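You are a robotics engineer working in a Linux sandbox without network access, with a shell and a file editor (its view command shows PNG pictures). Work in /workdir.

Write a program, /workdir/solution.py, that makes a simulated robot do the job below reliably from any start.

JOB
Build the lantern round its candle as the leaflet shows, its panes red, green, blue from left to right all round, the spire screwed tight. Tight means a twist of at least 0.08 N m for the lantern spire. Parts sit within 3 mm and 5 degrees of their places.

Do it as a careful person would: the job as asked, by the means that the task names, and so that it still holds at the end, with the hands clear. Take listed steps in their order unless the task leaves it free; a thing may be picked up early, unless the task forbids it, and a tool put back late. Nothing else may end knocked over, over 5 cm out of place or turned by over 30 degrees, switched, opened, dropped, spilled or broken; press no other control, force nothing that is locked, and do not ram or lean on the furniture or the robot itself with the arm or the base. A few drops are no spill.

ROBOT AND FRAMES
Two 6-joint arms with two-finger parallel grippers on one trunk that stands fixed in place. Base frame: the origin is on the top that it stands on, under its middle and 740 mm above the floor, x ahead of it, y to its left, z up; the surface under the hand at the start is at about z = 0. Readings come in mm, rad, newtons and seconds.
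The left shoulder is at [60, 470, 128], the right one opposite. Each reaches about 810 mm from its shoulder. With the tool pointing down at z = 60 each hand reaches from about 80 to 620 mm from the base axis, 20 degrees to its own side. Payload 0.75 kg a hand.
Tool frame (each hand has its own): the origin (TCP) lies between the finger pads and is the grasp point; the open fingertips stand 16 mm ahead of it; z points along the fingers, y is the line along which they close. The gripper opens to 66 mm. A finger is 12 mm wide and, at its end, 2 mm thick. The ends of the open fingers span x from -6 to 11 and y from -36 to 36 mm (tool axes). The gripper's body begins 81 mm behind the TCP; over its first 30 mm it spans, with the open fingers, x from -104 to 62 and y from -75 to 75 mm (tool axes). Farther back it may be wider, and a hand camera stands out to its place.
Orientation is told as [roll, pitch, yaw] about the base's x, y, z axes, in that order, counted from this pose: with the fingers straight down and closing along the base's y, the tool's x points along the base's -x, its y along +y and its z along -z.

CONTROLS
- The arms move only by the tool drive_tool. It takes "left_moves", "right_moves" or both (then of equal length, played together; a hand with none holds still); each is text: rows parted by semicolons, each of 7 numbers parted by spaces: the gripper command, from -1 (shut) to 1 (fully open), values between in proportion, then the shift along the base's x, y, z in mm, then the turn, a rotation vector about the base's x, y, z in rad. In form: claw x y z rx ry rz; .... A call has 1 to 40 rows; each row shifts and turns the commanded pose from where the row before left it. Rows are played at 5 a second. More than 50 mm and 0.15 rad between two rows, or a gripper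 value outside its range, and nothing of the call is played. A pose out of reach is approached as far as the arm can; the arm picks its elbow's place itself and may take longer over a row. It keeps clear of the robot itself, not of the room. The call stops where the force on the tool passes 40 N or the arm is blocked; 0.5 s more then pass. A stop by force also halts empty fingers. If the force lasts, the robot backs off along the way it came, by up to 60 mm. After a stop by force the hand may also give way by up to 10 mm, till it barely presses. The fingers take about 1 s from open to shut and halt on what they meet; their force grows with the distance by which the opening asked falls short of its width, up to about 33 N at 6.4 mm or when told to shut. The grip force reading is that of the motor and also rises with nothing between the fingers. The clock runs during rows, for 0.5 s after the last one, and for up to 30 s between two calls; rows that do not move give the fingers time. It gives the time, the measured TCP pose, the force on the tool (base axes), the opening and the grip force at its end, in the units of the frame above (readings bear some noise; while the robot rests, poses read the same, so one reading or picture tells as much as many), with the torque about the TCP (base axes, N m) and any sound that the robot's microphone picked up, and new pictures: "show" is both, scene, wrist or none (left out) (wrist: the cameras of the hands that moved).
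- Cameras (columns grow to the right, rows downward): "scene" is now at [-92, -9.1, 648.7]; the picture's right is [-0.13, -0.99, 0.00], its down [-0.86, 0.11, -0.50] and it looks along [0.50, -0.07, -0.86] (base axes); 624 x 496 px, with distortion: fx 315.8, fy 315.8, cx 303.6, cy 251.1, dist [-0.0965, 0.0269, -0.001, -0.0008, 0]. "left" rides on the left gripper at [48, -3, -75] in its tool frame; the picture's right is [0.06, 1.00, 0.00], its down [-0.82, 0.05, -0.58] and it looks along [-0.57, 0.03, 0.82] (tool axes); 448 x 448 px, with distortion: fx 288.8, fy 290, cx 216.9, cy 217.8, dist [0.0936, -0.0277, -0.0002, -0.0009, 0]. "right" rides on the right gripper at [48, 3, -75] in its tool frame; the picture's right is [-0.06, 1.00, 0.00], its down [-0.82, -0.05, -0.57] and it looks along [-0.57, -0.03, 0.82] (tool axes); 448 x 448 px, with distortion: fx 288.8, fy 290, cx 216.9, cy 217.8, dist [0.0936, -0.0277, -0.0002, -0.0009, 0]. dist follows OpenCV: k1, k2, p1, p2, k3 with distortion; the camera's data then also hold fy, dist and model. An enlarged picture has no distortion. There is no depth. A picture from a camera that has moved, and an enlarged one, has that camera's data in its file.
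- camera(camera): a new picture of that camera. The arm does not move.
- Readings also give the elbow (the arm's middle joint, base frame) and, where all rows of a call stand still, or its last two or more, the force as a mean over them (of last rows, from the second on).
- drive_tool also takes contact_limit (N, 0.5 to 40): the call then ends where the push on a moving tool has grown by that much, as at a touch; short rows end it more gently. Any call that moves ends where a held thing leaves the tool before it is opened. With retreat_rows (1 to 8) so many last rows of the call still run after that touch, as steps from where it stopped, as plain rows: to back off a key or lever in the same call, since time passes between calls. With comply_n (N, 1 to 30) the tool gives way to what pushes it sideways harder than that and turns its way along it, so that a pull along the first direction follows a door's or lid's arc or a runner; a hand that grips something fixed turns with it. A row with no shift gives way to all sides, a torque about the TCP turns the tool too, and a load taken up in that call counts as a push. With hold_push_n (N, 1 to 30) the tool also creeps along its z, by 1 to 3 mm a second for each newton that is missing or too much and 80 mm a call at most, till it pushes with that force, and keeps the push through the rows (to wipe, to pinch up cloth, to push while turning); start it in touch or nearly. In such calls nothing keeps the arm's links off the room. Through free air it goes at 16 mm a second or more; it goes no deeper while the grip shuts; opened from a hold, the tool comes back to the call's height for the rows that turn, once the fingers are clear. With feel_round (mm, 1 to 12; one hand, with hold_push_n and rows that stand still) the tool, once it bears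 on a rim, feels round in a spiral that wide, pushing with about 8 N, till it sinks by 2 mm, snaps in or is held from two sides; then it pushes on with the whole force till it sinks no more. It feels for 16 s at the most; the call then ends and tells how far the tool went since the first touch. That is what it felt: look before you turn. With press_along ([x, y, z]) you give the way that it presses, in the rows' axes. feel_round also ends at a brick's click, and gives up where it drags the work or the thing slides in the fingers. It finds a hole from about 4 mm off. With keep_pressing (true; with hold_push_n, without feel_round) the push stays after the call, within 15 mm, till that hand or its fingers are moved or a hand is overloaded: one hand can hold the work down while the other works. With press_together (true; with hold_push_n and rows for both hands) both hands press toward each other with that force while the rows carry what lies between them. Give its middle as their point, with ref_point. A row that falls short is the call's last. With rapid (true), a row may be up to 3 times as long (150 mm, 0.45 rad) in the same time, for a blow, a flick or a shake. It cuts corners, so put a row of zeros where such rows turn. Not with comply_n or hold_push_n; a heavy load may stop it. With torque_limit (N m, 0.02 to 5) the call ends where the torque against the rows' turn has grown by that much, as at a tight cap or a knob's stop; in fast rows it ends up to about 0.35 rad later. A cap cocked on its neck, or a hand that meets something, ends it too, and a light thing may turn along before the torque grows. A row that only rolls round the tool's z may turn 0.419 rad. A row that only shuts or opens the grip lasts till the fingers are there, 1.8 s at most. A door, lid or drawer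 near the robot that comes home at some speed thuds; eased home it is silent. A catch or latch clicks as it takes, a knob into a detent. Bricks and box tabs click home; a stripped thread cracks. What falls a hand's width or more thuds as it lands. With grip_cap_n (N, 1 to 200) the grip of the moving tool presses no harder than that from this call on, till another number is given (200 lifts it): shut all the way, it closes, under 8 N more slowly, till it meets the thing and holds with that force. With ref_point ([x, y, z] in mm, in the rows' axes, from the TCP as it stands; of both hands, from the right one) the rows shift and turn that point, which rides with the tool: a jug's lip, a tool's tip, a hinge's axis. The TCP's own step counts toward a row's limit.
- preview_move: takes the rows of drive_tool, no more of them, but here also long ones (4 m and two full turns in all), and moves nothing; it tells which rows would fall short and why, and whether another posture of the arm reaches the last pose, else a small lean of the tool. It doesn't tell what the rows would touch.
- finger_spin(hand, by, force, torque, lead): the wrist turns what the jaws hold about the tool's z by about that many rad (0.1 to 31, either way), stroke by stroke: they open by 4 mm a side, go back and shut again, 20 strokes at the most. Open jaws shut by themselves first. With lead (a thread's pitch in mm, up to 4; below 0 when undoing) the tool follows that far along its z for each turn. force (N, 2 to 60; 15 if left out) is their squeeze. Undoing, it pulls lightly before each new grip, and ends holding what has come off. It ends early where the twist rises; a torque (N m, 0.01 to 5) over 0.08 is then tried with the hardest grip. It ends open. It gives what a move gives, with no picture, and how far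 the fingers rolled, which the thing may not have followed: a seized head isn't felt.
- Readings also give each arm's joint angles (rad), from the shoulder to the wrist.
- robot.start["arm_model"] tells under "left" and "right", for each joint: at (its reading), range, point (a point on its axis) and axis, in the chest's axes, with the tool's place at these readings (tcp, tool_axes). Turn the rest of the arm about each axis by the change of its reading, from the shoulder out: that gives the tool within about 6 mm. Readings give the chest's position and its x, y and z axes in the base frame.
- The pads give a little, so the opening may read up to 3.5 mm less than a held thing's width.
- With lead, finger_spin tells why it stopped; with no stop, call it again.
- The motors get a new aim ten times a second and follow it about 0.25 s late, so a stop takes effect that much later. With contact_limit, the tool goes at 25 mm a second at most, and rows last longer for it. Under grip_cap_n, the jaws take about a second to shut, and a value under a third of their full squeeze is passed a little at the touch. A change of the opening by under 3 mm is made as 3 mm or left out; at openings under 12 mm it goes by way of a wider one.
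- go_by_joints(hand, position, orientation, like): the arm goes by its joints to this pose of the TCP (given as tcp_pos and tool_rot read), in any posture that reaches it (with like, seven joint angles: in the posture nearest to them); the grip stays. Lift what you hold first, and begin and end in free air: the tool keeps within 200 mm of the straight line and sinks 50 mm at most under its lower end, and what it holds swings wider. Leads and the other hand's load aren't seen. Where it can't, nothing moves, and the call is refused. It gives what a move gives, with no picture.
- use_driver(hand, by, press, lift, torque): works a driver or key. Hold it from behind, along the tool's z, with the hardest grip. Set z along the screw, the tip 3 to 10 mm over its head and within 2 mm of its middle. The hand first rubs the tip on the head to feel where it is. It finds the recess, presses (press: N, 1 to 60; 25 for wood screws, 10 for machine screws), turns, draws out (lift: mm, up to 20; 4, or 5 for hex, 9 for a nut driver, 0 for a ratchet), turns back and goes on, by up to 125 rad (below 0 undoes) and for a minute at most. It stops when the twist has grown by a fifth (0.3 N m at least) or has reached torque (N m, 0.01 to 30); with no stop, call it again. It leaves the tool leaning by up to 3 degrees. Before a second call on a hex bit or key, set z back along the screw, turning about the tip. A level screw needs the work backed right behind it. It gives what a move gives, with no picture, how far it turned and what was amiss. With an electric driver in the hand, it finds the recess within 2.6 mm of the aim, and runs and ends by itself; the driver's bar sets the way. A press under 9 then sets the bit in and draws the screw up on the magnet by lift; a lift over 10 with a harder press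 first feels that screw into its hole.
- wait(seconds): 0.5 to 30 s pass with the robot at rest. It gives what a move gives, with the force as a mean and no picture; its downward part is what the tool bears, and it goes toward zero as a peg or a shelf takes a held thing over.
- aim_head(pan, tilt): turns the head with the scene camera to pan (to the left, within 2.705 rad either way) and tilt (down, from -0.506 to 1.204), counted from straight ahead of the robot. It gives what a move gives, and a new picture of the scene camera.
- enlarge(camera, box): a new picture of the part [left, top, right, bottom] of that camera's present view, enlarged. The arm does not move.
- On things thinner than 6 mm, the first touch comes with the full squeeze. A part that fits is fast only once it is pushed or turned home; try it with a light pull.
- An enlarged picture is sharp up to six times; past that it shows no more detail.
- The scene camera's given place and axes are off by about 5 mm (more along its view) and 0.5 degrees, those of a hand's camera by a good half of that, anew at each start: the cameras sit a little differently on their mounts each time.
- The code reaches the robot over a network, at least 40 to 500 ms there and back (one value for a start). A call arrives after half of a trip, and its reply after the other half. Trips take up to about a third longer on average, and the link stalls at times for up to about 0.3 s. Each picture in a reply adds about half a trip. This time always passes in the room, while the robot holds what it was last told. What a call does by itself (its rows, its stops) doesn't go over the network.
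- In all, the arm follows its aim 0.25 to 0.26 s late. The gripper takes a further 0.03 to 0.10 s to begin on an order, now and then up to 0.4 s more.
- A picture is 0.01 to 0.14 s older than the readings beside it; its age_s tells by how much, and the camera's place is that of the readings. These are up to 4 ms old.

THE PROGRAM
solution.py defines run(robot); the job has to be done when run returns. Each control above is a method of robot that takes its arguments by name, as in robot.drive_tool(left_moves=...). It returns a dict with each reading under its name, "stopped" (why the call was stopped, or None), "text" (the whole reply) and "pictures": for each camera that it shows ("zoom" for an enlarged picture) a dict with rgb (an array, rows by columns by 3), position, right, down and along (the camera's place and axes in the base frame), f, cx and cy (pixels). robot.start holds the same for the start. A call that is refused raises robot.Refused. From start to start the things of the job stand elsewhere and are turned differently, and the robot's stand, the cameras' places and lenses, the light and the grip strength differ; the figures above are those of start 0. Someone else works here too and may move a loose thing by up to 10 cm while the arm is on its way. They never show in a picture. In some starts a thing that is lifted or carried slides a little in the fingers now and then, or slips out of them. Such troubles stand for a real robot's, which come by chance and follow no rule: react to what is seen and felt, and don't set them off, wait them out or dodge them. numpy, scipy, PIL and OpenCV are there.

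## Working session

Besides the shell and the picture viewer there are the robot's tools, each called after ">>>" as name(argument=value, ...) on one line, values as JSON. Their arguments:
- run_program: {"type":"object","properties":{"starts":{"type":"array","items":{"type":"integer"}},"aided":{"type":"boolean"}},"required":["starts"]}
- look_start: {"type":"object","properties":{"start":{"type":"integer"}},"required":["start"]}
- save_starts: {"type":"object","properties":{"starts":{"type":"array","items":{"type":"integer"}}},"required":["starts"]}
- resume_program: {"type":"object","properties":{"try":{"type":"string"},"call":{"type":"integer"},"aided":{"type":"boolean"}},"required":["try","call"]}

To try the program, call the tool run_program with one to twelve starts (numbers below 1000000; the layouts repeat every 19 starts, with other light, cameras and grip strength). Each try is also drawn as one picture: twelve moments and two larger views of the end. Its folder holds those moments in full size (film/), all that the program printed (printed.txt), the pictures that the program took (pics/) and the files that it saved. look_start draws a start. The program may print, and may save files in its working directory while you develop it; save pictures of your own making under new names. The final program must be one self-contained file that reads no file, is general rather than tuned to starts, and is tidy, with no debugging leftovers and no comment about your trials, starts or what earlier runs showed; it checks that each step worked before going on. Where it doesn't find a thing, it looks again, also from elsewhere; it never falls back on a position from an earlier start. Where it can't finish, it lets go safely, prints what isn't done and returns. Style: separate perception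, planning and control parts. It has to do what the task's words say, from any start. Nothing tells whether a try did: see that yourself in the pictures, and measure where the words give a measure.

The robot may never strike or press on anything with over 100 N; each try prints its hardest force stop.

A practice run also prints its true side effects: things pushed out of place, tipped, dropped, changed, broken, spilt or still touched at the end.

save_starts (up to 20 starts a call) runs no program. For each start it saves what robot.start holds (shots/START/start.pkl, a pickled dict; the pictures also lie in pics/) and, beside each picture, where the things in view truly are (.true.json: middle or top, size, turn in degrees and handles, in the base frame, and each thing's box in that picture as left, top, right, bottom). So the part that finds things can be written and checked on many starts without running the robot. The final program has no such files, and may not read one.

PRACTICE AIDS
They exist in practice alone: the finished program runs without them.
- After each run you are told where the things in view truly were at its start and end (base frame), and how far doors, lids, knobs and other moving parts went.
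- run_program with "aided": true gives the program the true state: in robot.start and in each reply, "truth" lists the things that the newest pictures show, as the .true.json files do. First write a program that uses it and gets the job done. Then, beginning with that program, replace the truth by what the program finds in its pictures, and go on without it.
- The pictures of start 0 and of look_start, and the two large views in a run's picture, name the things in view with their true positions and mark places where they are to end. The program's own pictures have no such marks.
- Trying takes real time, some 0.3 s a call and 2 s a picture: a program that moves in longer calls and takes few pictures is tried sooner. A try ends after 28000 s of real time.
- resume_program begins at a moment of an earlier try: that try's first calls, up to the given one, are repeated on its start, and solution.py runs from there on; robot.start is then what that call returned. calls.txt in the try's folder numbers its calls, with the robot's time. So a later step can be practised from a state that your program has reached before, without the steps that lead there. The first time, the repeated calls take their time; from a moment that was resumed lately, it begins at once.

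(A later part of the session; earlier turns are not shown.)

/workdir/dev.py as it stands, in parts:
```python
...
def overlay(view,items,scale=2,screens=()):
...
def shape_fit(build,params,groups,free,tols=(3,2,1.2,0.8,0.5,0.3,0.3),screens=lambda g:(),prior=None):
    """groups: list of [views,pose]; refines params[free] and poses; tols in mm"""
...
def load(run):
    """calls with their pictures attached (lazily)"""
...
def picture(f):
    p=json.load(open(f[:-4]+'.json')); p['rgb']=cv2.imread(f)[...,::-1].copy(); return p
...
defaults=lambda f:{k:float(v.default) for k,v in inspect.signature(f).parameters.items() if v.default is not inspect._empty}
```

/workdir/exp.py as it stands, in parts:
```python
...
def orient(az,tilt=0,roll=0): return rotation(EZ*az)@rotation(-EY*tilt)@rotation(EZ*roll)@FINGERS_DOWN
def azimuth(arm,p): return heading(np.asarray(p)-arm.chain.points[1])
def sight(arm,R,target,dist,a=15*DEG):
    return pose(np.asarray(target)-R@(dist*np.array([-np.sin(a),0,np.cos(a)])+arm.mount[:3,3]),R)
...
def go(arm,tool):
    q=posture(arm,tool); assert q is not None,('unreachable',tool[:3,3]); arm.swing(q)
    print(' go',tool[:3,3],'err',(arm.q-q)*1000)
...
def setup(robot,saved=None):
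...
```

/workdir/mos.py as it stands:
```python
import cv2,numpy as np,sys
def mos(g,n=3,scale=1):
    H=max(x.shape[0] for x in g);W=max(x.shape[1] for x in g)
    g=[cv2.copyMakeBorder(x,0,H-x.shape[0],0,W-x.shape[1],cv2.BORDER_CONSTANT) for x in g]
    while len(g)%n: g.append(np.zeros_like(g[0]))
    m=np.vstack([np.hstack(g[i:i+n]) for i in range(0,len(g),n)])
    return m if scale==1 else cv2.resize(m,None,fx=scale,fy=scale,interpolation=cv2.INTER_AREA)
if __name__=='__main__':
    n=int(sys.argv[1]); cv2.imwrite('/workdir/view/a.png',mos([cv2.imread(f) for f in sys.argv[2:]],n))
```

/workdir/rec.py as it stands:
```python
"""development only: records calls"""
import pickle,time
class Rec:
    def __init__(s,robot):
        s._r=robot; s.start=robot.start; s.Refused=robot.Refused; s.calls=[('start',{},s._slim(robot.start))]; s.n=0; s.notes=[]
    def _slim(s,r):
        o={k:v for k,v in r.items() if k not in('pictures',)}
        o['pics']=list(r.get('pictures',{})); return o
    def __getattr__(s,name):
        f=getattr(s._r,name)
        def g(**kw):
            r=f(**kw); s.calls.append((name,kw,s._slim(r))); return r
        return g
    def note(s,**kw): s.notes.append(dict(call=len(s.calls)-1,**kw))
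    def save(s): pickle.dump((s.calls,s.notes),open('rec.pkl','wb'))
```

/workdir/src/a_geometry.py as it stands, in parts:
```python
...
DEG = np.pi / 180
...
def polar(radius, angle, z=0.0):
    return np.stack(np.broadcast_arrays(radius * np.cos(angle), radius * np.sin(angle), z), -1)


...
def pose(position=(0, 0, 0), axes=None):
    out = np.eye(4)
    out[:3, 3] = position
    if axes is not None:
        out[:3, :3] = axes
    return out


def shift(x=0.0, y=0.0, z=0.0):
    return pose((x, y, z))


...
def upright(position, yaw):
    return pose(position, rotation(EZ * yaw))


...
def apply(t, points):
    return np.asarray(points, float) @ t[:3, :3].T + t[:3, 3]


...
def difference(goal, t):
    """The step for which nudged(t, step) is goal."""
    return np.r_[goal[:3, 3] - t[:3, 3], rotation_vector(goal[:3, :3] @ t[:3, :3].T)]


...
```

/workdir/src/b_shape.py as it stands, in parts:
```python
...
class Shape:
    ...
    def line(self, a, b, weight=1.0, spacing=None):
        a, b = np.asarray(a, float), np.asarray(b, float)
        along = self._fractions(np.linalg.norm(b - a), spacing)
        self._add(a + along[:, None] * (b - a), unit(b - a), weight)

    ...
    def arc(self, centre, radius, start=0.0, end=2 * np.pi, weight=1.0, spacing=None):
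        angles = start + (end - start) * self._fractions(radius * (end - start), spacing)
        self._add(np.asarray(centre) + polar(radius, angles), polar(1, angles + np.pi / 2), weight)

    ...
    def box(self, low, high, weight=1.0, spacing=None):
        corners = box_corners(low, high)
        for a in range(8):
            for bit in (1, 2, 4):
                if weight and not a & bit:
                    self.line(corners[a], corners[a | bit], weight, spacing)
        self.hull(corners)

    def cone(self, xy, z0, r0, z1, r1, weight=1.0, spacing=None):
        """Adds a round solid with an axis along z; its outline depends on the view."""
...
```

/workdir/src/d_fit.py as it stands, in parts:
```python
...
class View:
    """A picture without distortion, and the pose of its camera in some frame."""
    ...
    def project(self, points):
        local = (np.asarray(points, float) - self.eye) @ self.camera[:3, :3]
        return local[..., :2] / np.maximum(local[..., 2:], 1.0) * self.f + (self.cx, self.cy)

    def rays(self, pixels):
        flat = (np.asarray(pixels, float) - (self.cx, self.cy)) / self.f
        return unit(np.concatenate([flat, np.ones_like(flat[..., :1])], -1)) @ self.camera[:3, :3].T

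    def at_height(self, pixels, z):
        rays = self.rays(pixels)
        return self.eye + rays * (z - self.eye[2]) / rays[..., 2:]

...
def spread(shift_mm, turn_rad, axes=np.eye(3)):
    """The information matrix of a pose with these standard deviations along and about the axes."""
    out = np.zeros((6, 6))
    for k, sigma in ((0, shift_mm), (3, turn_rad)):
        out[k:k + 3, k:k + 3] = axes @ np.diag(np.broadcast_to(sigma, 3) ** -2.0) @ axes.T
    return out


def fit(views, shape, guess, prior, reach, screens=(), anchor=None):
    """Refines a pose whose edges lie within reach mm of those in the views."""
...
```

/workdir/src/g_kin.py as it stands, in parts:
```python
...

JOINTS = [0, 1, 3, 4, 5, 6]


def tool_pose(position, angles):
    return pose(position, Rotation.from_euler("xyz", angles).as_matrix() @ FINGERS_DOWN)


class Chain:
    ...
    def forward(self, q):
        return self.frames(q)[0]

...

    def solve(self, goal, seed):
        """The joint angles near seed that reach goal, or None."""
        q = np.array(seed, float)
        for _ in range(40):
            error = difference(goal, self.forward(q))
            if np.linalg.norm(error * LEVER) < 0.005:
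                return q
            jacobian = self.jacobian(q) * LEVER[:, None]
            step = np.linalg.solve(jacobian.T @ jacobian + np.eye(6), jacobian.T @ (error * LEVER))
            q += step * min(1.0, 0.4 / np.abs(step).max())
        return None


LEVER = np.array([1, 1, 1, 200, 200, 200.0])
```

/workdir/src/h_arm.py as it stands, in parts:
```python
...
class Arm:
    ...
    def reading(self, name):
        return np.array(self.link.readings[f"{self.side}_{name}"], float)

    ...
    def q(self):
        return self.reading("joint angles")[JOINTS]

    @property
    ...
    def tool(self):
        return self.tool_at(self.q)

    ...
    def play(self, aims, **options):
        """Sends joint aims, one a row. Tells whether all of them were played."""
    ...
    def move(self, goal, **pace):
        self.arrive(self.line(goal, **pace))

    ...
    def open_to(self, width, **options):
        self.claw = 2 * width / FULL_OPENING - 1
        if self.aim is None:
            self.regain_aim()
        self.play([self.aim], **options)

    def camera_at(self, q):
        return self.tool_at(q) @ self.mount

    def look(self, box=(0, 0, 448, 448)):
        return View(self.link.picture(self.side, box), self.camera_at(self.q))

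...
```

View /workdir/view/a.png

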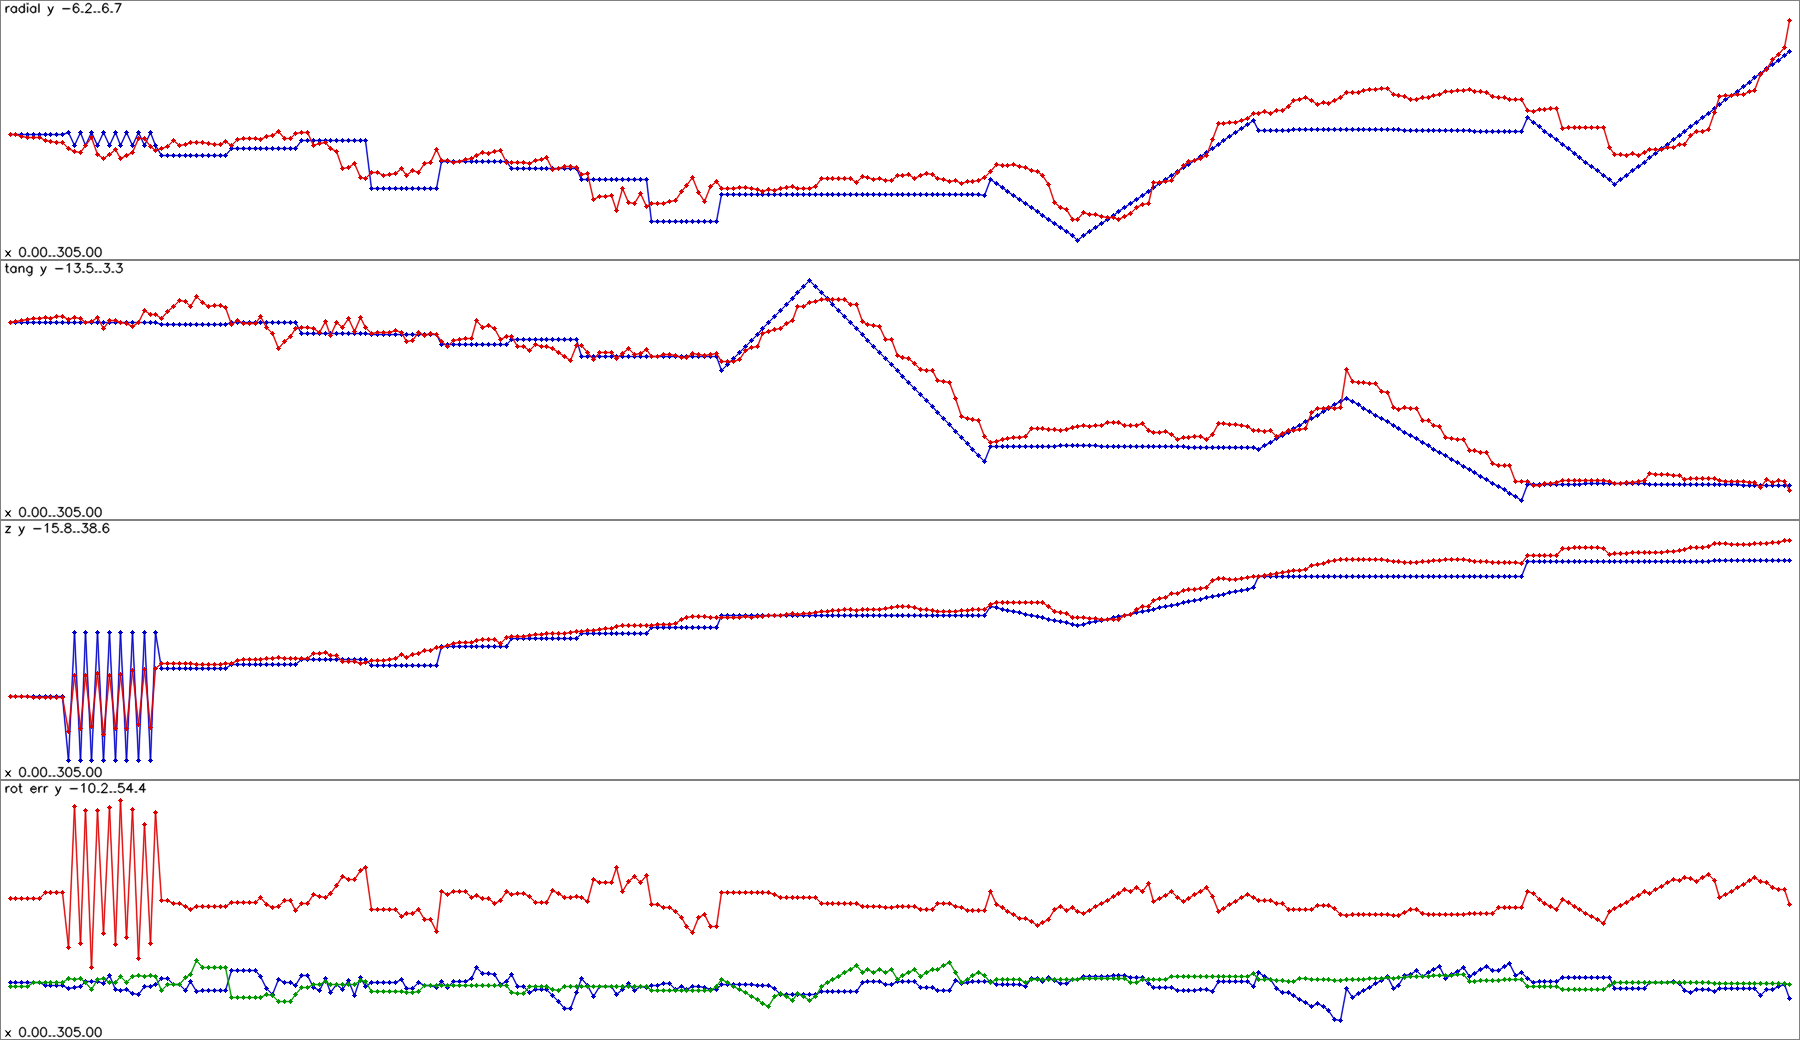

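```bash
cd /workdir
python3 - <<'E'
s=open('src/h_arm.py').read()
s=s.replace('''        return self.reading("joint angles")[JOINTS]
''','''        """The joint angles, refined by the tool's pose, which is read more finely."""
        q = self.reading("joint angles")[JOINTS]
        error = difference(tool_pose(self.reading("tcp_pos"), self.reading("tool_rot")), self.chain.forward(q))
        return q + self.chain.step(q, error)
''')
open('src/h_arm.py','w').write(s)
s=open('src/g_kin.py').read()
s=s.replace('''    def solve(self''','''    def step(self, q, error):
        """The change of the joint angles that moves the tool by a small error."""
        jacobian = self.jacobian(q) * LEVER[:, None]
        return np.linalg.solve(jacobian.T @ jacobian + np.eye(6), jacobian.T @ (error * LEVER))

    def solve(self''')
s=s.replace('''            jacobian = self.jacobian(q) * LEVER[:, None]
            step = np.linalg.solve(jacobian.T @ jacobian + np.eye(6), jacobian.T @ (error * LEVER))
''','''            step = self.step(q, error)
''')
s=s.replace("\n\nLEVER = np.array([1, 1, 1, 200, 200, 200.0])","").replace("JOINTS = [0, 1, 3, 4, 5, 6]\n","JOINTS = [0, 1, 3, 4, 5, 6]\nLEVER = np.array([1, 1, 1, 200, 200, 200.0])\n")
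open('src/g_kin.py','w').write(s)
E
cat > solution.py <<'E'
import sys; sys.path[:0]=['/workdir','/workdir/src']
from exp import *
def run(robot):
    robot,link,arms,S=setup(robot,'/workdir/runs/007_start0/cal.pkl'); L,R=arms['left'],arms['right']
    rng=np.random.default_rng(0); pt=np.array([26,0,60.])
    try:
        G0=pose((200,-10,190),orient(70*DEG,0,30*DEG)); go(R,shift(z=15)@G0)
        def J():
            j=R.chain.jacobian(R.q+R.offsets); return j[:3]+np.cross(j[3:].T,R.tool[:3,:3]@pt).T
        for trial in range(9):
          for var,js in(('A',None),('C',[0,4]),('D',[3,4]),('E',[0,2,3,4])):
            R.move(shift(*rng.normal(0,5,2),15)@G0); R.move(G0,fastest=6,slowest=1.5)
            a=rng.uniform(0,np.pi); n=polar(1,a); m=polar(1,a+np.pi/2); goal=apply(G0,pt); hist=[]
            for it in range(22):
                e=goal-apply(R.tool,pt); hist.append([e@n,e@m,e[2]])
                if abs(e@n)<0.15 and abs(e@m)<0.8: break
                d=np.zeros(3)
                if abs(e@n)>=0.15: d+=n*np.sign(e@n)*(0.25+0.4*abs(e@n))
                if abs(e@m)>=0.5: d+=m*0.5*(e@m)
                if js is None: dq=R.chain.step(R.q,np.r_[d,0,0,0])
                else: dq=np.zeros(6); dq[js]=np.linalg.pinv(J()[:2,js])@d[:2]
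                R.play([R.aim+dq])
            down=[]; p0=apply(R.tool,pt)
            for it in range(3):
                dq=np.zeros(6); dq[1]=-1.5/J()[2,1]; R.play([R.aim+dq]); e=apply(R.tool,pt)-p0; down.append([e@n,e@m,e[2]])
            robot.note(var=var,hist=hist,down=down,a=a)
    finally: robot.save()
E
```

```text
(no output)
```

>>> resume_program(try="007_start0", call=36)

```text
start 0: the program ran to its end; ended at 530 s after 451 calls; force stops 0; side effects: none; picture: runs/013_start0/film.png
truly, at the start (base frame, mm): lantern foot middle [207.0, 67.0, 17.0], turned -107.0 degrees; candle stub middle [135.0, -138.0, 30.0], turned -128.0 degrees; lantern post middle [204.0, 327.0, 66.0], turned 15.0 degrees; lantern post middle [219.0, 269.0, 66.0], turned 15.0 degrees; lantern post middle [234.0, 211.0, 66.0], turned 15.0 degrees; lantern post middle [262.0, 343.0, 66.0], turned 15.0 degrees; lantern post middle [277.0, 285.0, 66.0], turned 15.0 degrees; lantern post middle [292.0, 227.0, 66.0], turned 15.0 degrees; red pane middle [219.0, -301.0, 57.0], turned -124.0 degrees; green pane middle [231.0, -408.0, 57.0], turned -124.0 degrees; blue pane middle [264.0, -233.0, 57.0], turned -124.0 degrees; red pane middle [322.0, -271.0, 57.0], turned -124.0 degrees; green pane middle [173.0, -369.0, 57.0], turned -124.0 degrees; blue pane middle [277.0, -340.0, 57.0], turned -124.0 degrees; lantern roof middle [499.0, -228.0, 40.0], turned 82.0 degrees; lantern spire middle [79.0, 208.0, 14.0], turned -166.0 degrees
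truly, at the end (base frame, mm): lantern foot middle [199.0, 4.0, 17.0], turned -99.0 degrees; candle stub middle [135.0, -138.0, 30.0], turned -128.0 degrees; lantern post middle [204.0, 327.0, 66.0], turned 15.0 degrees; lantern post middle [219.0, 269.0, 66.0], turned 15.0 degrees; lantern post middle [234.0, 211.0, 66.0], turned 15.0 degrees; lantern post middle [262.0, 343.0, 66.0], turned 15.0 degrees; lantern post middle [277.0, 285.0, 66.0], turned 15.0 degrees; lantern post middle [292.0, 227.0, 66.0], turned 15.0 degrees; red pane middle [219.0, -301.0, 57.0], turned -124.0 degrees; green pane middle [231.0, -408.0, 57.0], turned -124.0 degrees; blue pane middle [264.0, -233.0, 57.0], turned -124.0 degrees; red pane middle [322.0, -271.0, 57.0], turned -124.0 degrees; green pane middle [173.0, -369.0, 57.0], turned -124.0 degrees; blue pane middle [277.0, -340.0, 57.0], turned -124.0 degrees; lantern roof middle [499.0, -228.0, 40.0], turned 82.0 degrees; lantern spire middle [79.0, 208.0, 14.0], turned -166.0 degrees
 go [200. -10. 205.] err [  1.35  -3.51  16.74  -4.05 -16.98   1.5 ]
```

```bash
cd /workdir; python3 - <<'E'
from dev import *
calls,notes=load(13)
for v in 'ACDE':
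    N=[n for n in notes if n['var']==v]; D=np.array([n['down'] for n in N]); H0=np.array([n['hist'][0] for n in N]); H1=np.array([n['hist'][-1] for n in N])
    print(v,'calls',[len(n['hist'])-1 for n in N],'first rms',np.sqrt((H0**2).mean(0)),'dz servo',(H1-H0)[:,2].std().round(2)); print('   down lat rms',np.sqrt((D[:,:,:2]**2).mean((0,2))),'z',D[:,:,2].mean(0),D[:,:,2].std(0))
for n in notes[:12]: print(n['var'],np.array(n['hist'])[:,0])
E
```

```text
A calls [3, 6, 17, 2, 2, 21, 0, 21, 1] first rms [0.95 1.15 2.24] dz servo 2.74
   down lat rms [0.42 0.35 0.6 ] z [-0.23 -1.33 -1.54] [0.47 1.72 1.83]
C calls [15, 11, 5, 8, 13, 9, 0, 1, 0] first rms [0.8  0.75 1.85] dz servo 2.38
   down lat rms [0.46 0.7  0.76] z [-0.21 -1.2  -1.88] [0.59 2.28 2.33]
D calls [21, 5, 0, 4, 1, 6, 5, 21, 6] first rms [0.7  0.67 1.41] dz servo 1.43
   down lat rms [0.5  0.76 0.8 ] z [-0.28 -0.67 -0.58] [0.54 1.   1.  ]
E calls [0, 1, 7, 21, 7, 2, 15, 0, 8] first rms [0.45 0.63 1.36] dz servo 1.66
   down lat rms [0.59 0.86 0.84] z [-0.45 -0.91 -1.68] [0.77 1.34 2.79]
A [1.81 1.81 0.97 0.07]
C [ 0.64  0.55  0.3  -0.21 -0.21 -0.41 -0.41 -1.11 -0.89 -0.84  0.9   0.93  0.96  0.58  0.33  0.09]
D [ 1.02  0.69 -1.15 -0.98 -0.88  0.83  0.18  0.28  0.28  0.38  0.37  0.25  0.27  0.17 -2.48 -1.81 -1.82  0.92  0.52  0.52  0.74  0.47]
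E [0.04]
A [ 1.6   1.53  1.44  1.36  0.73  0.67 -0.  ]
C [ 0.22  0.4  -0.68 -0.58  0.6   0.7   0.62  0.49  0.48  0.36  0.19 -0.01]
D [ 0.91  0.92  0.92 -0.92 -0.92  0.15]
E [0.72 0.09]
A [ 0.31  0.21 -0.73 -0.77 -0.76 -0.88 -0.89 -0.79 -0.49 -0.39  0.28  0.28  0.36  0.36  0.36  0.36  0.36 -0.13]
C [1.04 0.36 0.36 0.37 0.2  0.13]
D [-0.09]
E [-0.73  0.34  0.31  0.39  0.39 -0.72 -0.56  0.09]
```

```bash
cd /workdir
python3 - <<'E'
from dev import *
for run in (7,8,9,10,11):
    calls,notes=load(run)
    seen={}
    for c in calls:
        for t in c[2].get('truth',[]) or []: seen[t['name']]=t
    print(run,[(k,v['size'],v['centre'],v['yaw']) for k,v in seen.items() if 'lantern' not in k and 'pane' not in k.split()[1] and 'candle' not in k])
E
cat > solution.py <<'E'
import sys; sys.path[:0]=['/workdir','/workdir/src']
from exp import *
def run(robot):
    robot,link,arms,S=setup(robot,'/workdir/runs/007_start0/cal.pkl'); L,R=arms['left'],arms['right']
    def shot(arm,k,box=(0,0,448,448),**kw): arm.look(box); robot.note(k=k,cam=arm.camera_at(arm.q),L=L.tool,R=R.tool,**kw)
    try:
        c=np.array([255,-320,20.])
        for tilt,roll,d in((20,0,300),(30,90,300),(30,-90,300)):
            go(R,sight(R,orient(azimuth(R,c),tilt*DEG,roll*DEG),c,d,a=20*DEG)); shot(R,'pane rack')
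        c=np.array([248,277,20.])
        for tilt,roll,d in((20,0,300),(30,90,300)):
            go(L,sight(L,orient(azimuth(L,c),tilt*DEG,roll*DEG),c,d,a=20*DEG)); shot(L,'post rack')
        go(L,pose((200,400,300),orient(0,40*DEG))); shot(L,'leaflet')
        c=np.array([330,-170,290.])
        go(L,sight(L,orient(azimuth(L,c),85*DEG),c,400,a=20*DEG))
        az=azimuth(L,c)
        for yaw in (az+np.pi/2,az+np.pi,az+np.pi*0.75):
            go(R,pose(c-(0,0,90),orient(yaw))); shot(L,'gripper',(80,0,360,280))
        R.open_to(0); shot(L,'gripper',(80,0,360,280))
        go(R,pose((330,-400,280),FINGERS_DOWN))
        go(L,pose((280,250,250),orient(-130*DEG,60*DEG))); shot(L,'pole')
    finally: robot.save()
E
```

```text
7 []
8 []
9 []
10 []
11 []
```

>>> resume_program(try="007_start0", call=36, aided=true)

```text
start 0: the program crashed; ended at 89 s after 4 calls; force stops 0; side effects: none; picture: runs/014_start0/film.png
truly, at the start (base frame, mm): lantern foot middle [207.0, 67.0, 17.0], turned -107.0 degrees; candle stub middle [135.0, -138.0, 30.0], turned -128.0 degrees; lantern post middle [204.0, 327.0, 66.0], turned 15.0 degrees; lantern post middle [219.0, 269.0, 66.0], turned 15.0 degrees; lantern post middle [234.0, 211.0, 66.0], turned 15.0 degrees; lantern post middle [262.0, 343.0, 66.0], turned 15.0 degrees; lantern post middle [277.0, 285.0, 66.0], turned 15.0 degrees; lantern post middle [292.0, 227.0, 66.0], turned 15.0 degrees; red pane middle [219.0, -301.0, 57.0], turned -124.0 degrees; green pane middle [231.0, -408.0, 57.0], turned -124.0 degrees; blue pane middle [264.0, -233.0, 57.0], turned -124.0 degrees; red pane middle [322.0, -271.0, 57.0], turned -124.0 degrees; green pane middle [173.0, -369.0, 57.0],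 turned -124.0 degrees; blue pane middle [277.0, -340.0, 57.0], turned -124.0 degrees; lantern roof middle [499.0, -228.0, 40.0], turned 82.0 degrees; lantern spire middle [79.0, 208.0, 14.0], turned -166.0 degrees
truly, at the end (base frame, mm): lantern foot middle [199.0, 4.0, 17.0], turned -99.0 degrees; candle stub middle [135.0, -138.0, 30.0], turned -128.0 degrees; lantern post middle [204.0, 327.0, 66.0], turned 15.0 degrees; lantern post middle [219.0, 269.0, 66.0], turned 15.0 degrees; lantern post middle [234.0, 211.0, 66.0], turned 15.0 degrees; lantern post middle [262.0, 343.0, 66.0], turned 15.0 degrees; lantern post middle [277.0, 285.0, 66.0], turned 15.0 degrees; lantern post middle [292.0, 227.0, 66.0], turned 15.0 degrees; red pane middle [219.0, -301.0, 57.0], turned -124.0 degrees; green pane middle [231.0, -408.0, 57.0], turned -124.0 degrees; blue pane middle [264.0, -233.0, 57.0], turned -124.0 degrees; red pane middle [322.0, -271.0, 57.0], turned -124.0 degrees; green pane middle [173.0, -369.0, 57.0], turned -124.0 degrees; blue pane middle [277.0, -340.0, 57.0], turned -124.0 degrees; lantern roof middle [499.0, -228.0, 40.0], turned 82.0 degrees; lantern spire middle [79.0, 208.0, 14.0], turned -166.0 degrees
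 go [ 161.65 -393.67  195.11] err [  5.55 -22.61   9.73  -0.6   -5.44  -1.68]
 go [ 206.3  -422.91  198.45] err [ 3.92  1.11  0.81 -3.66 -1.99  5.88]
Traceback (most recent call last):
  File "solution.py", line 9, in run
    go(R,sight(R,orient(azimuth(R,c),tilt*DEG,roll*DEG),c,d,a=20*DEG)); shot(R,'pane rack')
    ~~^^^^^^^^^^^^^^^^^^^^^^^^^^^^^^^^^^^^^^^^^^^^^^^^^^^^^^^^^^^^^^^^
  File "/workdir/exp.py", line 22, in go
    q=posture(arm,tool); assert q is not None,('unreachable',tool[:3,3]); arm.swing(q)
                                ^^^^^^^^^^^^^
AssertionError: ('unreachable', array([ 141.07, -342.26,  197.  ]))
```

```bash
cd /workdir; python3 mos.py 4 runs/014_start0/pics/*zoom.png
```

```text
(no output)
```

View /workdir/view/a.png

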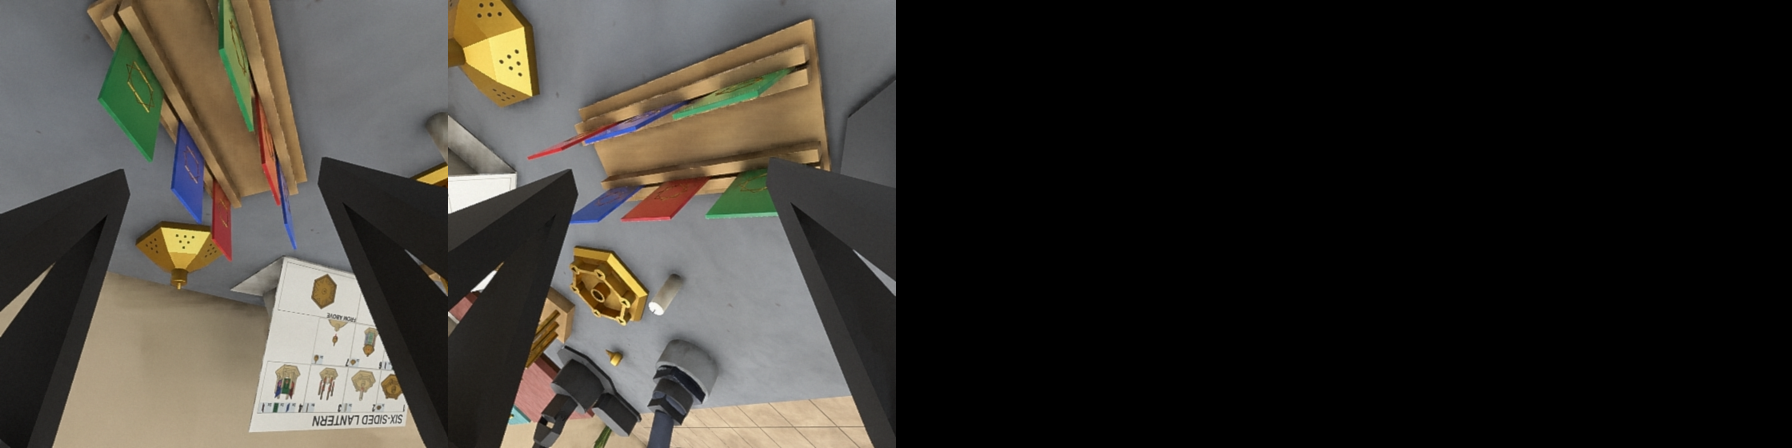

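```bash
cd /workdir; python3 - <<'E'
s=open('solution.py').read()
s=s.replace("for tilt,roll,d in((20,0,300),(30,90,300),(30,-90,300)):","for tilt,roll,d in((0,140,300),(-10,-90,300)):").replace("for tilt,roll,d in((20,0,300),(30,90,300)):","for tilt,roll,d in((10,0,300),(10,90,300)):")
s=s.replace("    try:\n","    import exp\n    def go(a,T):\n        try: exp.go(a,T)\n        except AssertionError as e: print(e)\n    try:\n")
open('solution.py','w').write(s)
E
```

```text
(no output)
```

>>> resume_program(try="007_start0", call=36, aided=true)

```text
start 0: the program ran to its end; ended at 133 s after 22 calls; force stops 0; side effects: none; picture: runs/015_start0/film.png
truly, at the start (base frame, mm): lantern foot middle [207.0, 67.0, 17.0], turned -107.0 degrees; candle stub middle [135.0, -138.0, 30.0], turned -128.0 degrees; lantern post middle [204.0, 327.0, 66.0], turned 15.0 degrees; lantern post middle [219.0, 269.0, 66.0], turned 15.0 degrees; lantern post middle [234.0, 211.0, 66.0], turned 15.0 degrees; lantern post middle [262.0, 343.0, 66.0], turned 15.0 degrees; lantern post middle [277.0, 285.0, 66.0], turned 15.0 degrees; lantern post middle [292.0, 227.0, 66.0], turned 15.0 degrees; red pane middle [219.0, -301.0, 57.0], turned -124.0 degrees; green pane middle [231.0, -408.0, 57.0], turned -124.0 degrees; blue pane middle [264.0, -233.0, 57.0], turned -124.0 degrees; red pane middle [322.0, -271.0, 57.0], turned -124.0 degrees; green pane middle [173.0, -369.0, 57.0], turned -124.0 degrees; blue pane middle [277.0, -340.0, 57.0], turned -124.0 degrees; lantern roof middle [499.0, -228.0, 40.0], turned 82.0 degrees; lantern spire middle [79.0, 208.0, 14.0], turned -166.0 degrees
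truly, at the end (base frame, mm): lantern foot middle [199.0, 4.0, 17.0], turned -99.0 degrees; candle stub middle [135.0, -138.0, 30.0], turned -128.0 degrees; lantern post middle [204.0, 327.0, 66.0], turned 15.0 degrees; lantern post middle [219.0, 269.0, 66.0], turned 15.0 degrees; lantern post middle [234.0, 211.0, 66.0], turned 15.0 degrees; lantern post middle [262.0, 343.0, 66.0], turned 15.0 degrees; lantern post middle [277.0, 285.0, 66.0], turned 15.0 degrees; lantern post middle [292.0, 227.0, 66.0], turned 15.0 degrees; red pane middle [219.0, -301.0, 57.0], turned -124.0 degrees; green pane middle [231.0, -408.0, 57.0], turned -124.0 degrees; blue pane middle [264.0, -233.0, 57.0], turned -124.0 degrees; red pane middle [322.0, -271.0, 57.0], turned -124.0 degrees; green pane middle [173.0, -369.0, 57.0], turned -124.0 degrees; blue pane middle [277.0, -340.0, 57.0], turned -124.0 degrees; lantern roof middle [499.0, -228.0, 40.0], turned 82.0 degrees; lantern spire middle [79.0, 208.0, 14.0], turned -166.0 degrees
 go [ 306.86 -320.74  225.22] err [-0.04  6.48  7.6  -5.39 -6.04 -1.91]
 go [ 250.49 -258.05  222.35] err [ 0.79  6.47  0.04  1.76  1.66 -3.36]
 go [187.64 342.37 211.86] err [ -1.56 -12.78  -2.19   5.62  -2.88  -4.52]
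 go [182.74 266.23 220.88] err [ 4.57 -2.69  6.62 -8.33 -2.34  5.49]
 go [200. 400. 300.] err [ -4.46 -10.9    1.68   8.41  -5.15  -3.74]
 go [213.67 111.89 227.87] err [-0.81  1.46 -1.64  6.47 -2.49 -0.04]
 go [ 330. -170.  200.] err [ 0.1   5.07 -3.19 -6.43  2.1   4.12]
 go [ 330. -170.  200.] err [-0.46 -3.62  7.77  0.02 -5.26  1.04]
 go [ 330. -170.  200.] err [ 0.36 -1.7   4.4  -2.65  1.55 -0.29]
 go [ 330. -400.  280.] err [-0.17 -5.76  2.84  1.86 -2.38 -0.62]
 go [280. 250. 250.] err [ 3.19  1.86  4.92 -9.96 -3.94  7.62]
```

```bash
cd /workdir; python3 mos.py 4 runs/015_start0/pics/*zoom.png
```

```text
(no output)
```

View /workdir/view/a.png

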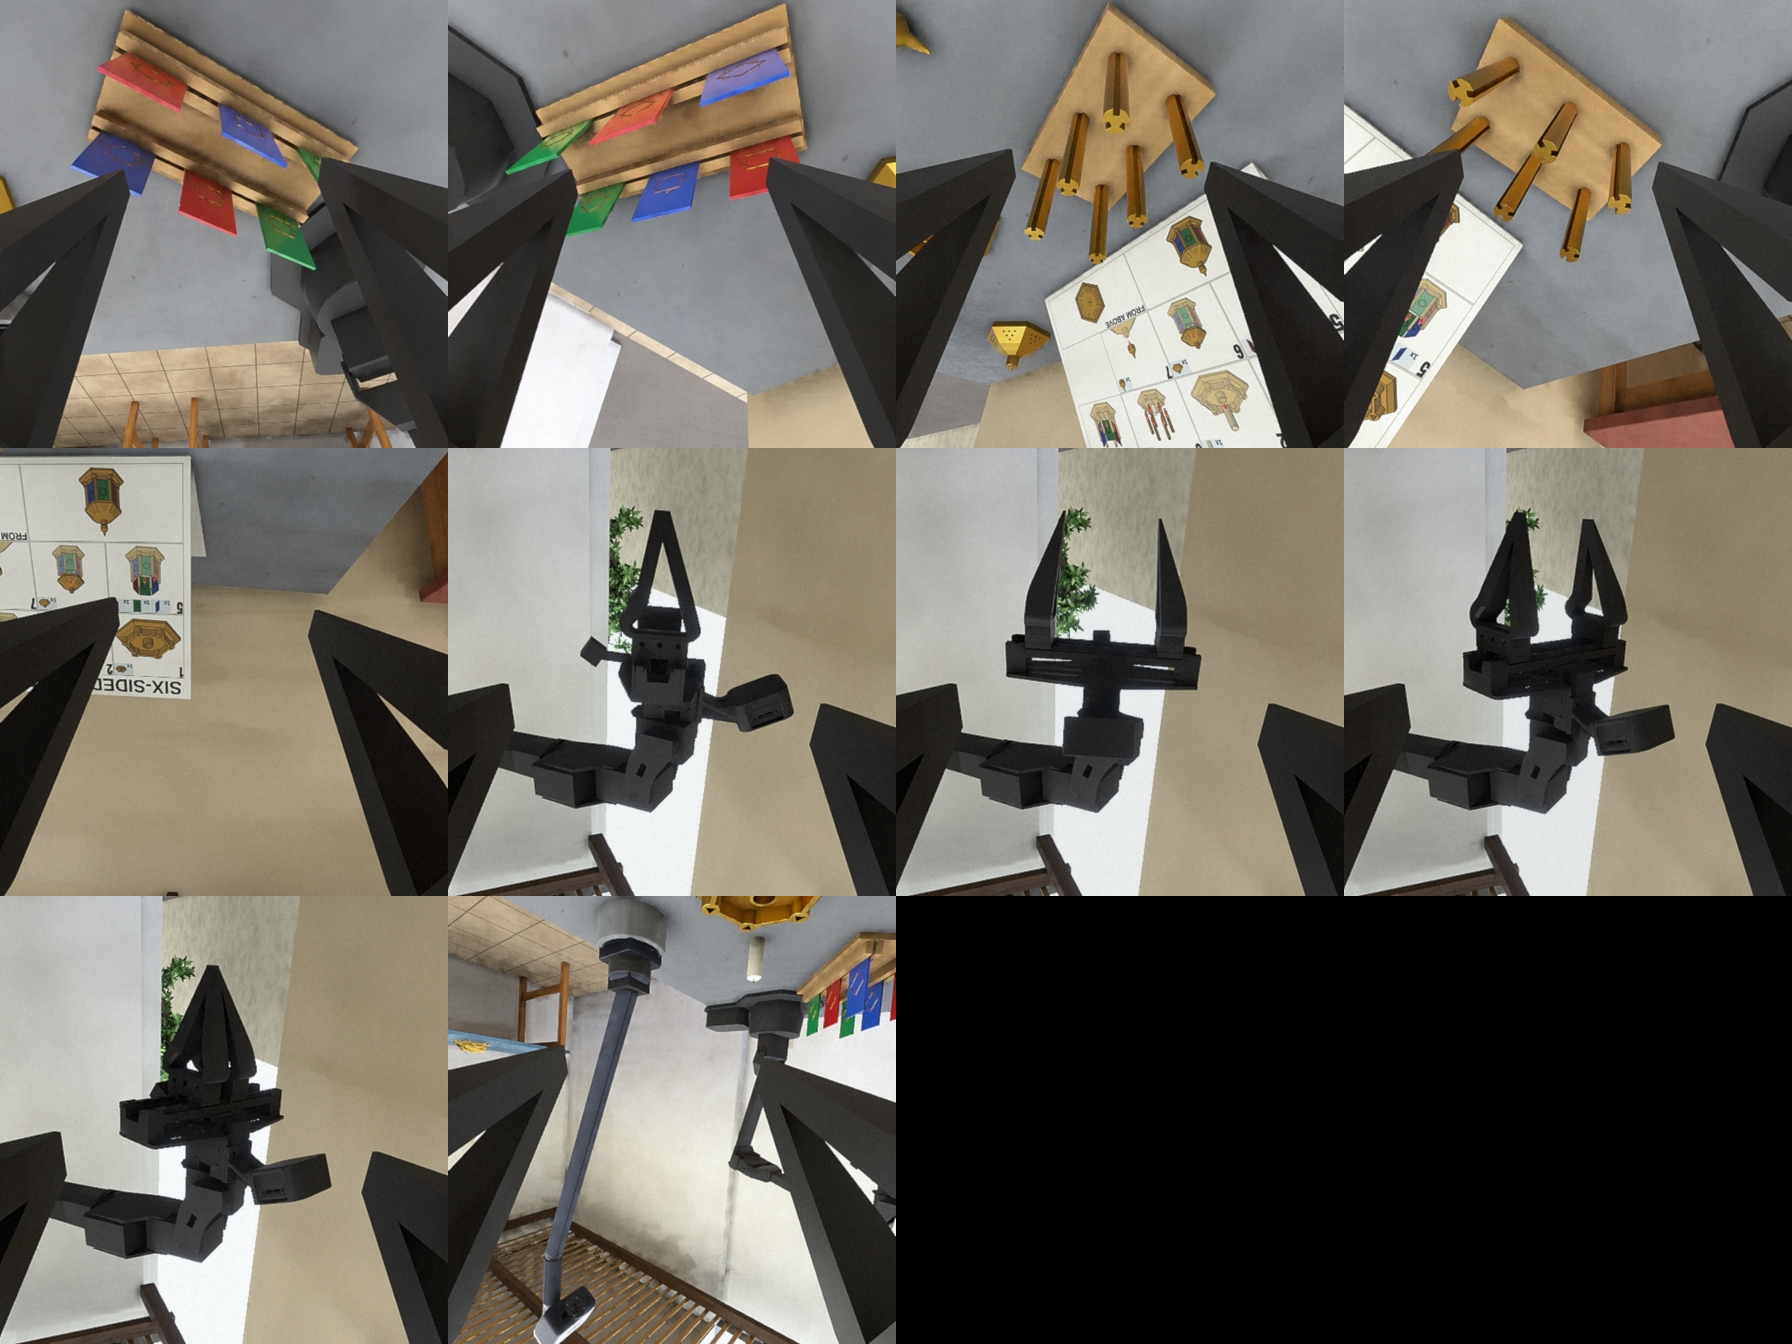

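```bash
cd /workdir; cat > m_more.py <<'E'
from dev import *
from c_parts import *
calls,notes=load(15)
V=[View(picture(calls[n['call']][2]['files'][0]),n['cam']) for n in notes]
c14,n14=load(14); V14=[View(picture(c14[n['call']][2]['files'][0]),n['cam']) for n in n14]
ims=[]
def ortho(v,T,ax,lo,hi,s=2):
    a,b=np.meshgrid(np.arange(lo[0],hi[0],1/s),np.arange(lo[1],hi[1],1/s))
    P=np.zeros(a.shape+(3,)); P[...,ax]=a; P[...,2]=-b
    u=v.project(apply(T,P)).astype(np.float32)
    im=cv2.remap(np.clip((v.rgb[...,::-1]/255)**0.6*255,0,255).astype(np.uint8),u[...,0],u[...,1],cv2.INTER_LINEAR)
    for x in range(lo[0],hi[0],20): cv2.line(im,((x-lo[0])*s,0),((x-lo[0])*s,im.shape[0]),(0,0,255) if x==0 else (0,200,200),1); cv2.putText(im,str(x),((x-lo[0])*s+1,10),0,0.3,(0,0,255))
    for z in range(lo[1],hi[1],20): cv2.line(im,(0,(z-lo[1])*s),(im.shape[1],(z-lo[1])*s),(0,0,255) if z==0 else (0,200,200),1); cv2.putText(im,str(-z),(0,(z-lo[1])*s-2),0,0.3,(0,0,255))
    return im
ims=[ortho(V[5],notes[5]['R'],0,(-140,-40),(140,260)),ortho(V[6],notes[6]['R'],1,(-140,-40),(140,260))]
def qrack(a=125,b=60,h=10,ra=120,rw=12,rh=28,gap=2.2):
    s=Shape(3); s.box((-a,-b,0),(a,b,h),spacing=None)
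    for y in(-35,35):
        s.box((-ra,y+gap,h),(ra,y+rw,rh));s.box((-ra,y-rw,h),(ra,y-gap,rh))
        for x in(-82,0,82): s.box((x-26,y-1.5,10),(x+26,y+1.5,104))
    return s
Q=upright([247.7,-320.3,0],np.radians(-124))
g=[[[v],Q,Q] for v in (V[0],V[1],*V14)]
for x in g: x[1]=fit(x[0],qrack(),Q,spread(3,0.01),5).pose
P=shape_fit(qrack,defaults(qrack),g,['a','b','ra','rw','h','gap'],tols=(5,4,4,3,3,2,2,1,1,.7,.7),prior=spread([2,2,1],[3e-3,3e-3,.02])); print([difference(x[1],Q) for x in g])
im2=[overlay(x[0][0],[(qrack(**P),x[1])],1.3) for x in g[:2]]
def prack(a=55,b=85,h=26):
    s=Shape(3); s.box((-a,-b,0),(a,b,h))
    for x in(-30,30):
        for y in(-60,0,60): s.cone((x,y),h,8,122,8); s.arc((x,y,122),8,spacing=1.5)
    return s
Q=upright([248,277,0],np.radians(15)); g=[[[v],Q,Q] for v in V[2:4]]
P=shape_fit(prack,defaults(prack),g,['a','b','h'],tols=(5,4,4,3,3,2,2,1,1,.7,.7),prior=spread([2,2,1],[3e-3,3e-3,.02])); print([difference(x[1],Q) for x in g])
im2+=[overlay(g[0][0][0],[(prack(**P),g[0][1])],1.3)]
cv2.imwrite('view/a.png',mos(ims+im2[2:]+im2[:2],3))
# leaflet corners
print('leaflet bottom',V[2].at_height(np.array([[1046-896,298],[1254-896,163]],float),0),V[4].at_height(np.array([[191,457-448],[206,556-448]],float),0),V14[0].at_height(np.array([[282,257],[229,290]],float),0))
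def tri(obs):
    A=sum(np.eye(3)-np.outer(r,r) for e,r in obs); return np.linalg.solve(A,sum((np.eye(3)-np.outer(r,r))@e for e,r in obs))
print('top',tri([(V[4].eye,V[4].rays([191.,699-448])),(V14[0].eye,V14[0].rays([405.,425]))]))
r=V14[0].rays([249.,432]); print([V14[0].eye+r*(z-V14[0].eye[2])/r[2] for z in(200,230,260)]); r=V[4].rays([191.,251]); print([V[4].eye+r*(z-V[4].eye[2])/r[2] for z in(200,230,260)])
v=V[9]
for u in ((599,918),(666,930),(606,985),(647,990),(612,992),(635,994),(548,1255)):
    r=v.rays(np.array(u,float)-(448,896)); print(u,v.eye+r*(0-v.eye[1])/r[1])
E
python3 m_more.py
```

```text
rms px 0.39 support 0.80 {'a': '125.72+-0.08', 'b': '60.24+-0.04', 'ra': '118.29+-0.08', 'rw': '11.93+-0.03', 'h': '8.34+-0.15', 'gap': '2.12+-0.03'}
[array([-3.26, -1.16, -1.44,  0.02,  0.02, -0.  ]), array([-3.94, -1.89, -0.61,  0.02,  0.02, -0.  ]), array([-3.24, -2.97, -1.08,  0.01,  0.02, -0.  ]), array([-2.22, -0.37, -0.2 ,  0.02,  0.02, -0.  ])]
rms px 0.28 support 0.87 {'a': '55.08+-0.06', 'b': '85.11+-0.08', 'h': '25.08+-0.21'}
[array([ 0.91, -1.72, -1.33, -0.  , -0.  , -0.01]), array([ 1.34, -1.13, -1.24, -0.  , -0.  , -0.01])]
leaflet bottom [[431.63 -54.45   0.  ]
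 [393.28 363.74   0.  ]] [[390.88 363.5    0.  ]
 [578.07 383.05   0.  ]] [[441.09 -52.31   0.  ]
 [628.3  -35.27  -0.  ]]
top [537.89 378.12 263.38]
[array([-1306.32, -1599.28,   200.  ]), array([-430.05, -876.34,  230.  ]), array([ 446.23, -153.41,  260.  ])]
[array([944.05, 357.95, 200.  ]), array([749.8 , 367.63, 230.  ]), array([555.54, 377.3 , 260.  ])]
(599, 918) [-75.87   0.   -23.44]
(666, 930) [65.95  0.   31.55]
(606, 985) [-49.74   0.    85.28]
(647, 990) [ 38.75   0.   105.62]
(612, 992) [-34.62   0.    98.18]
(635, 994) [ 15.63   0.   107.99]
(548, 1255) [-179.49    0.    584.34]
```

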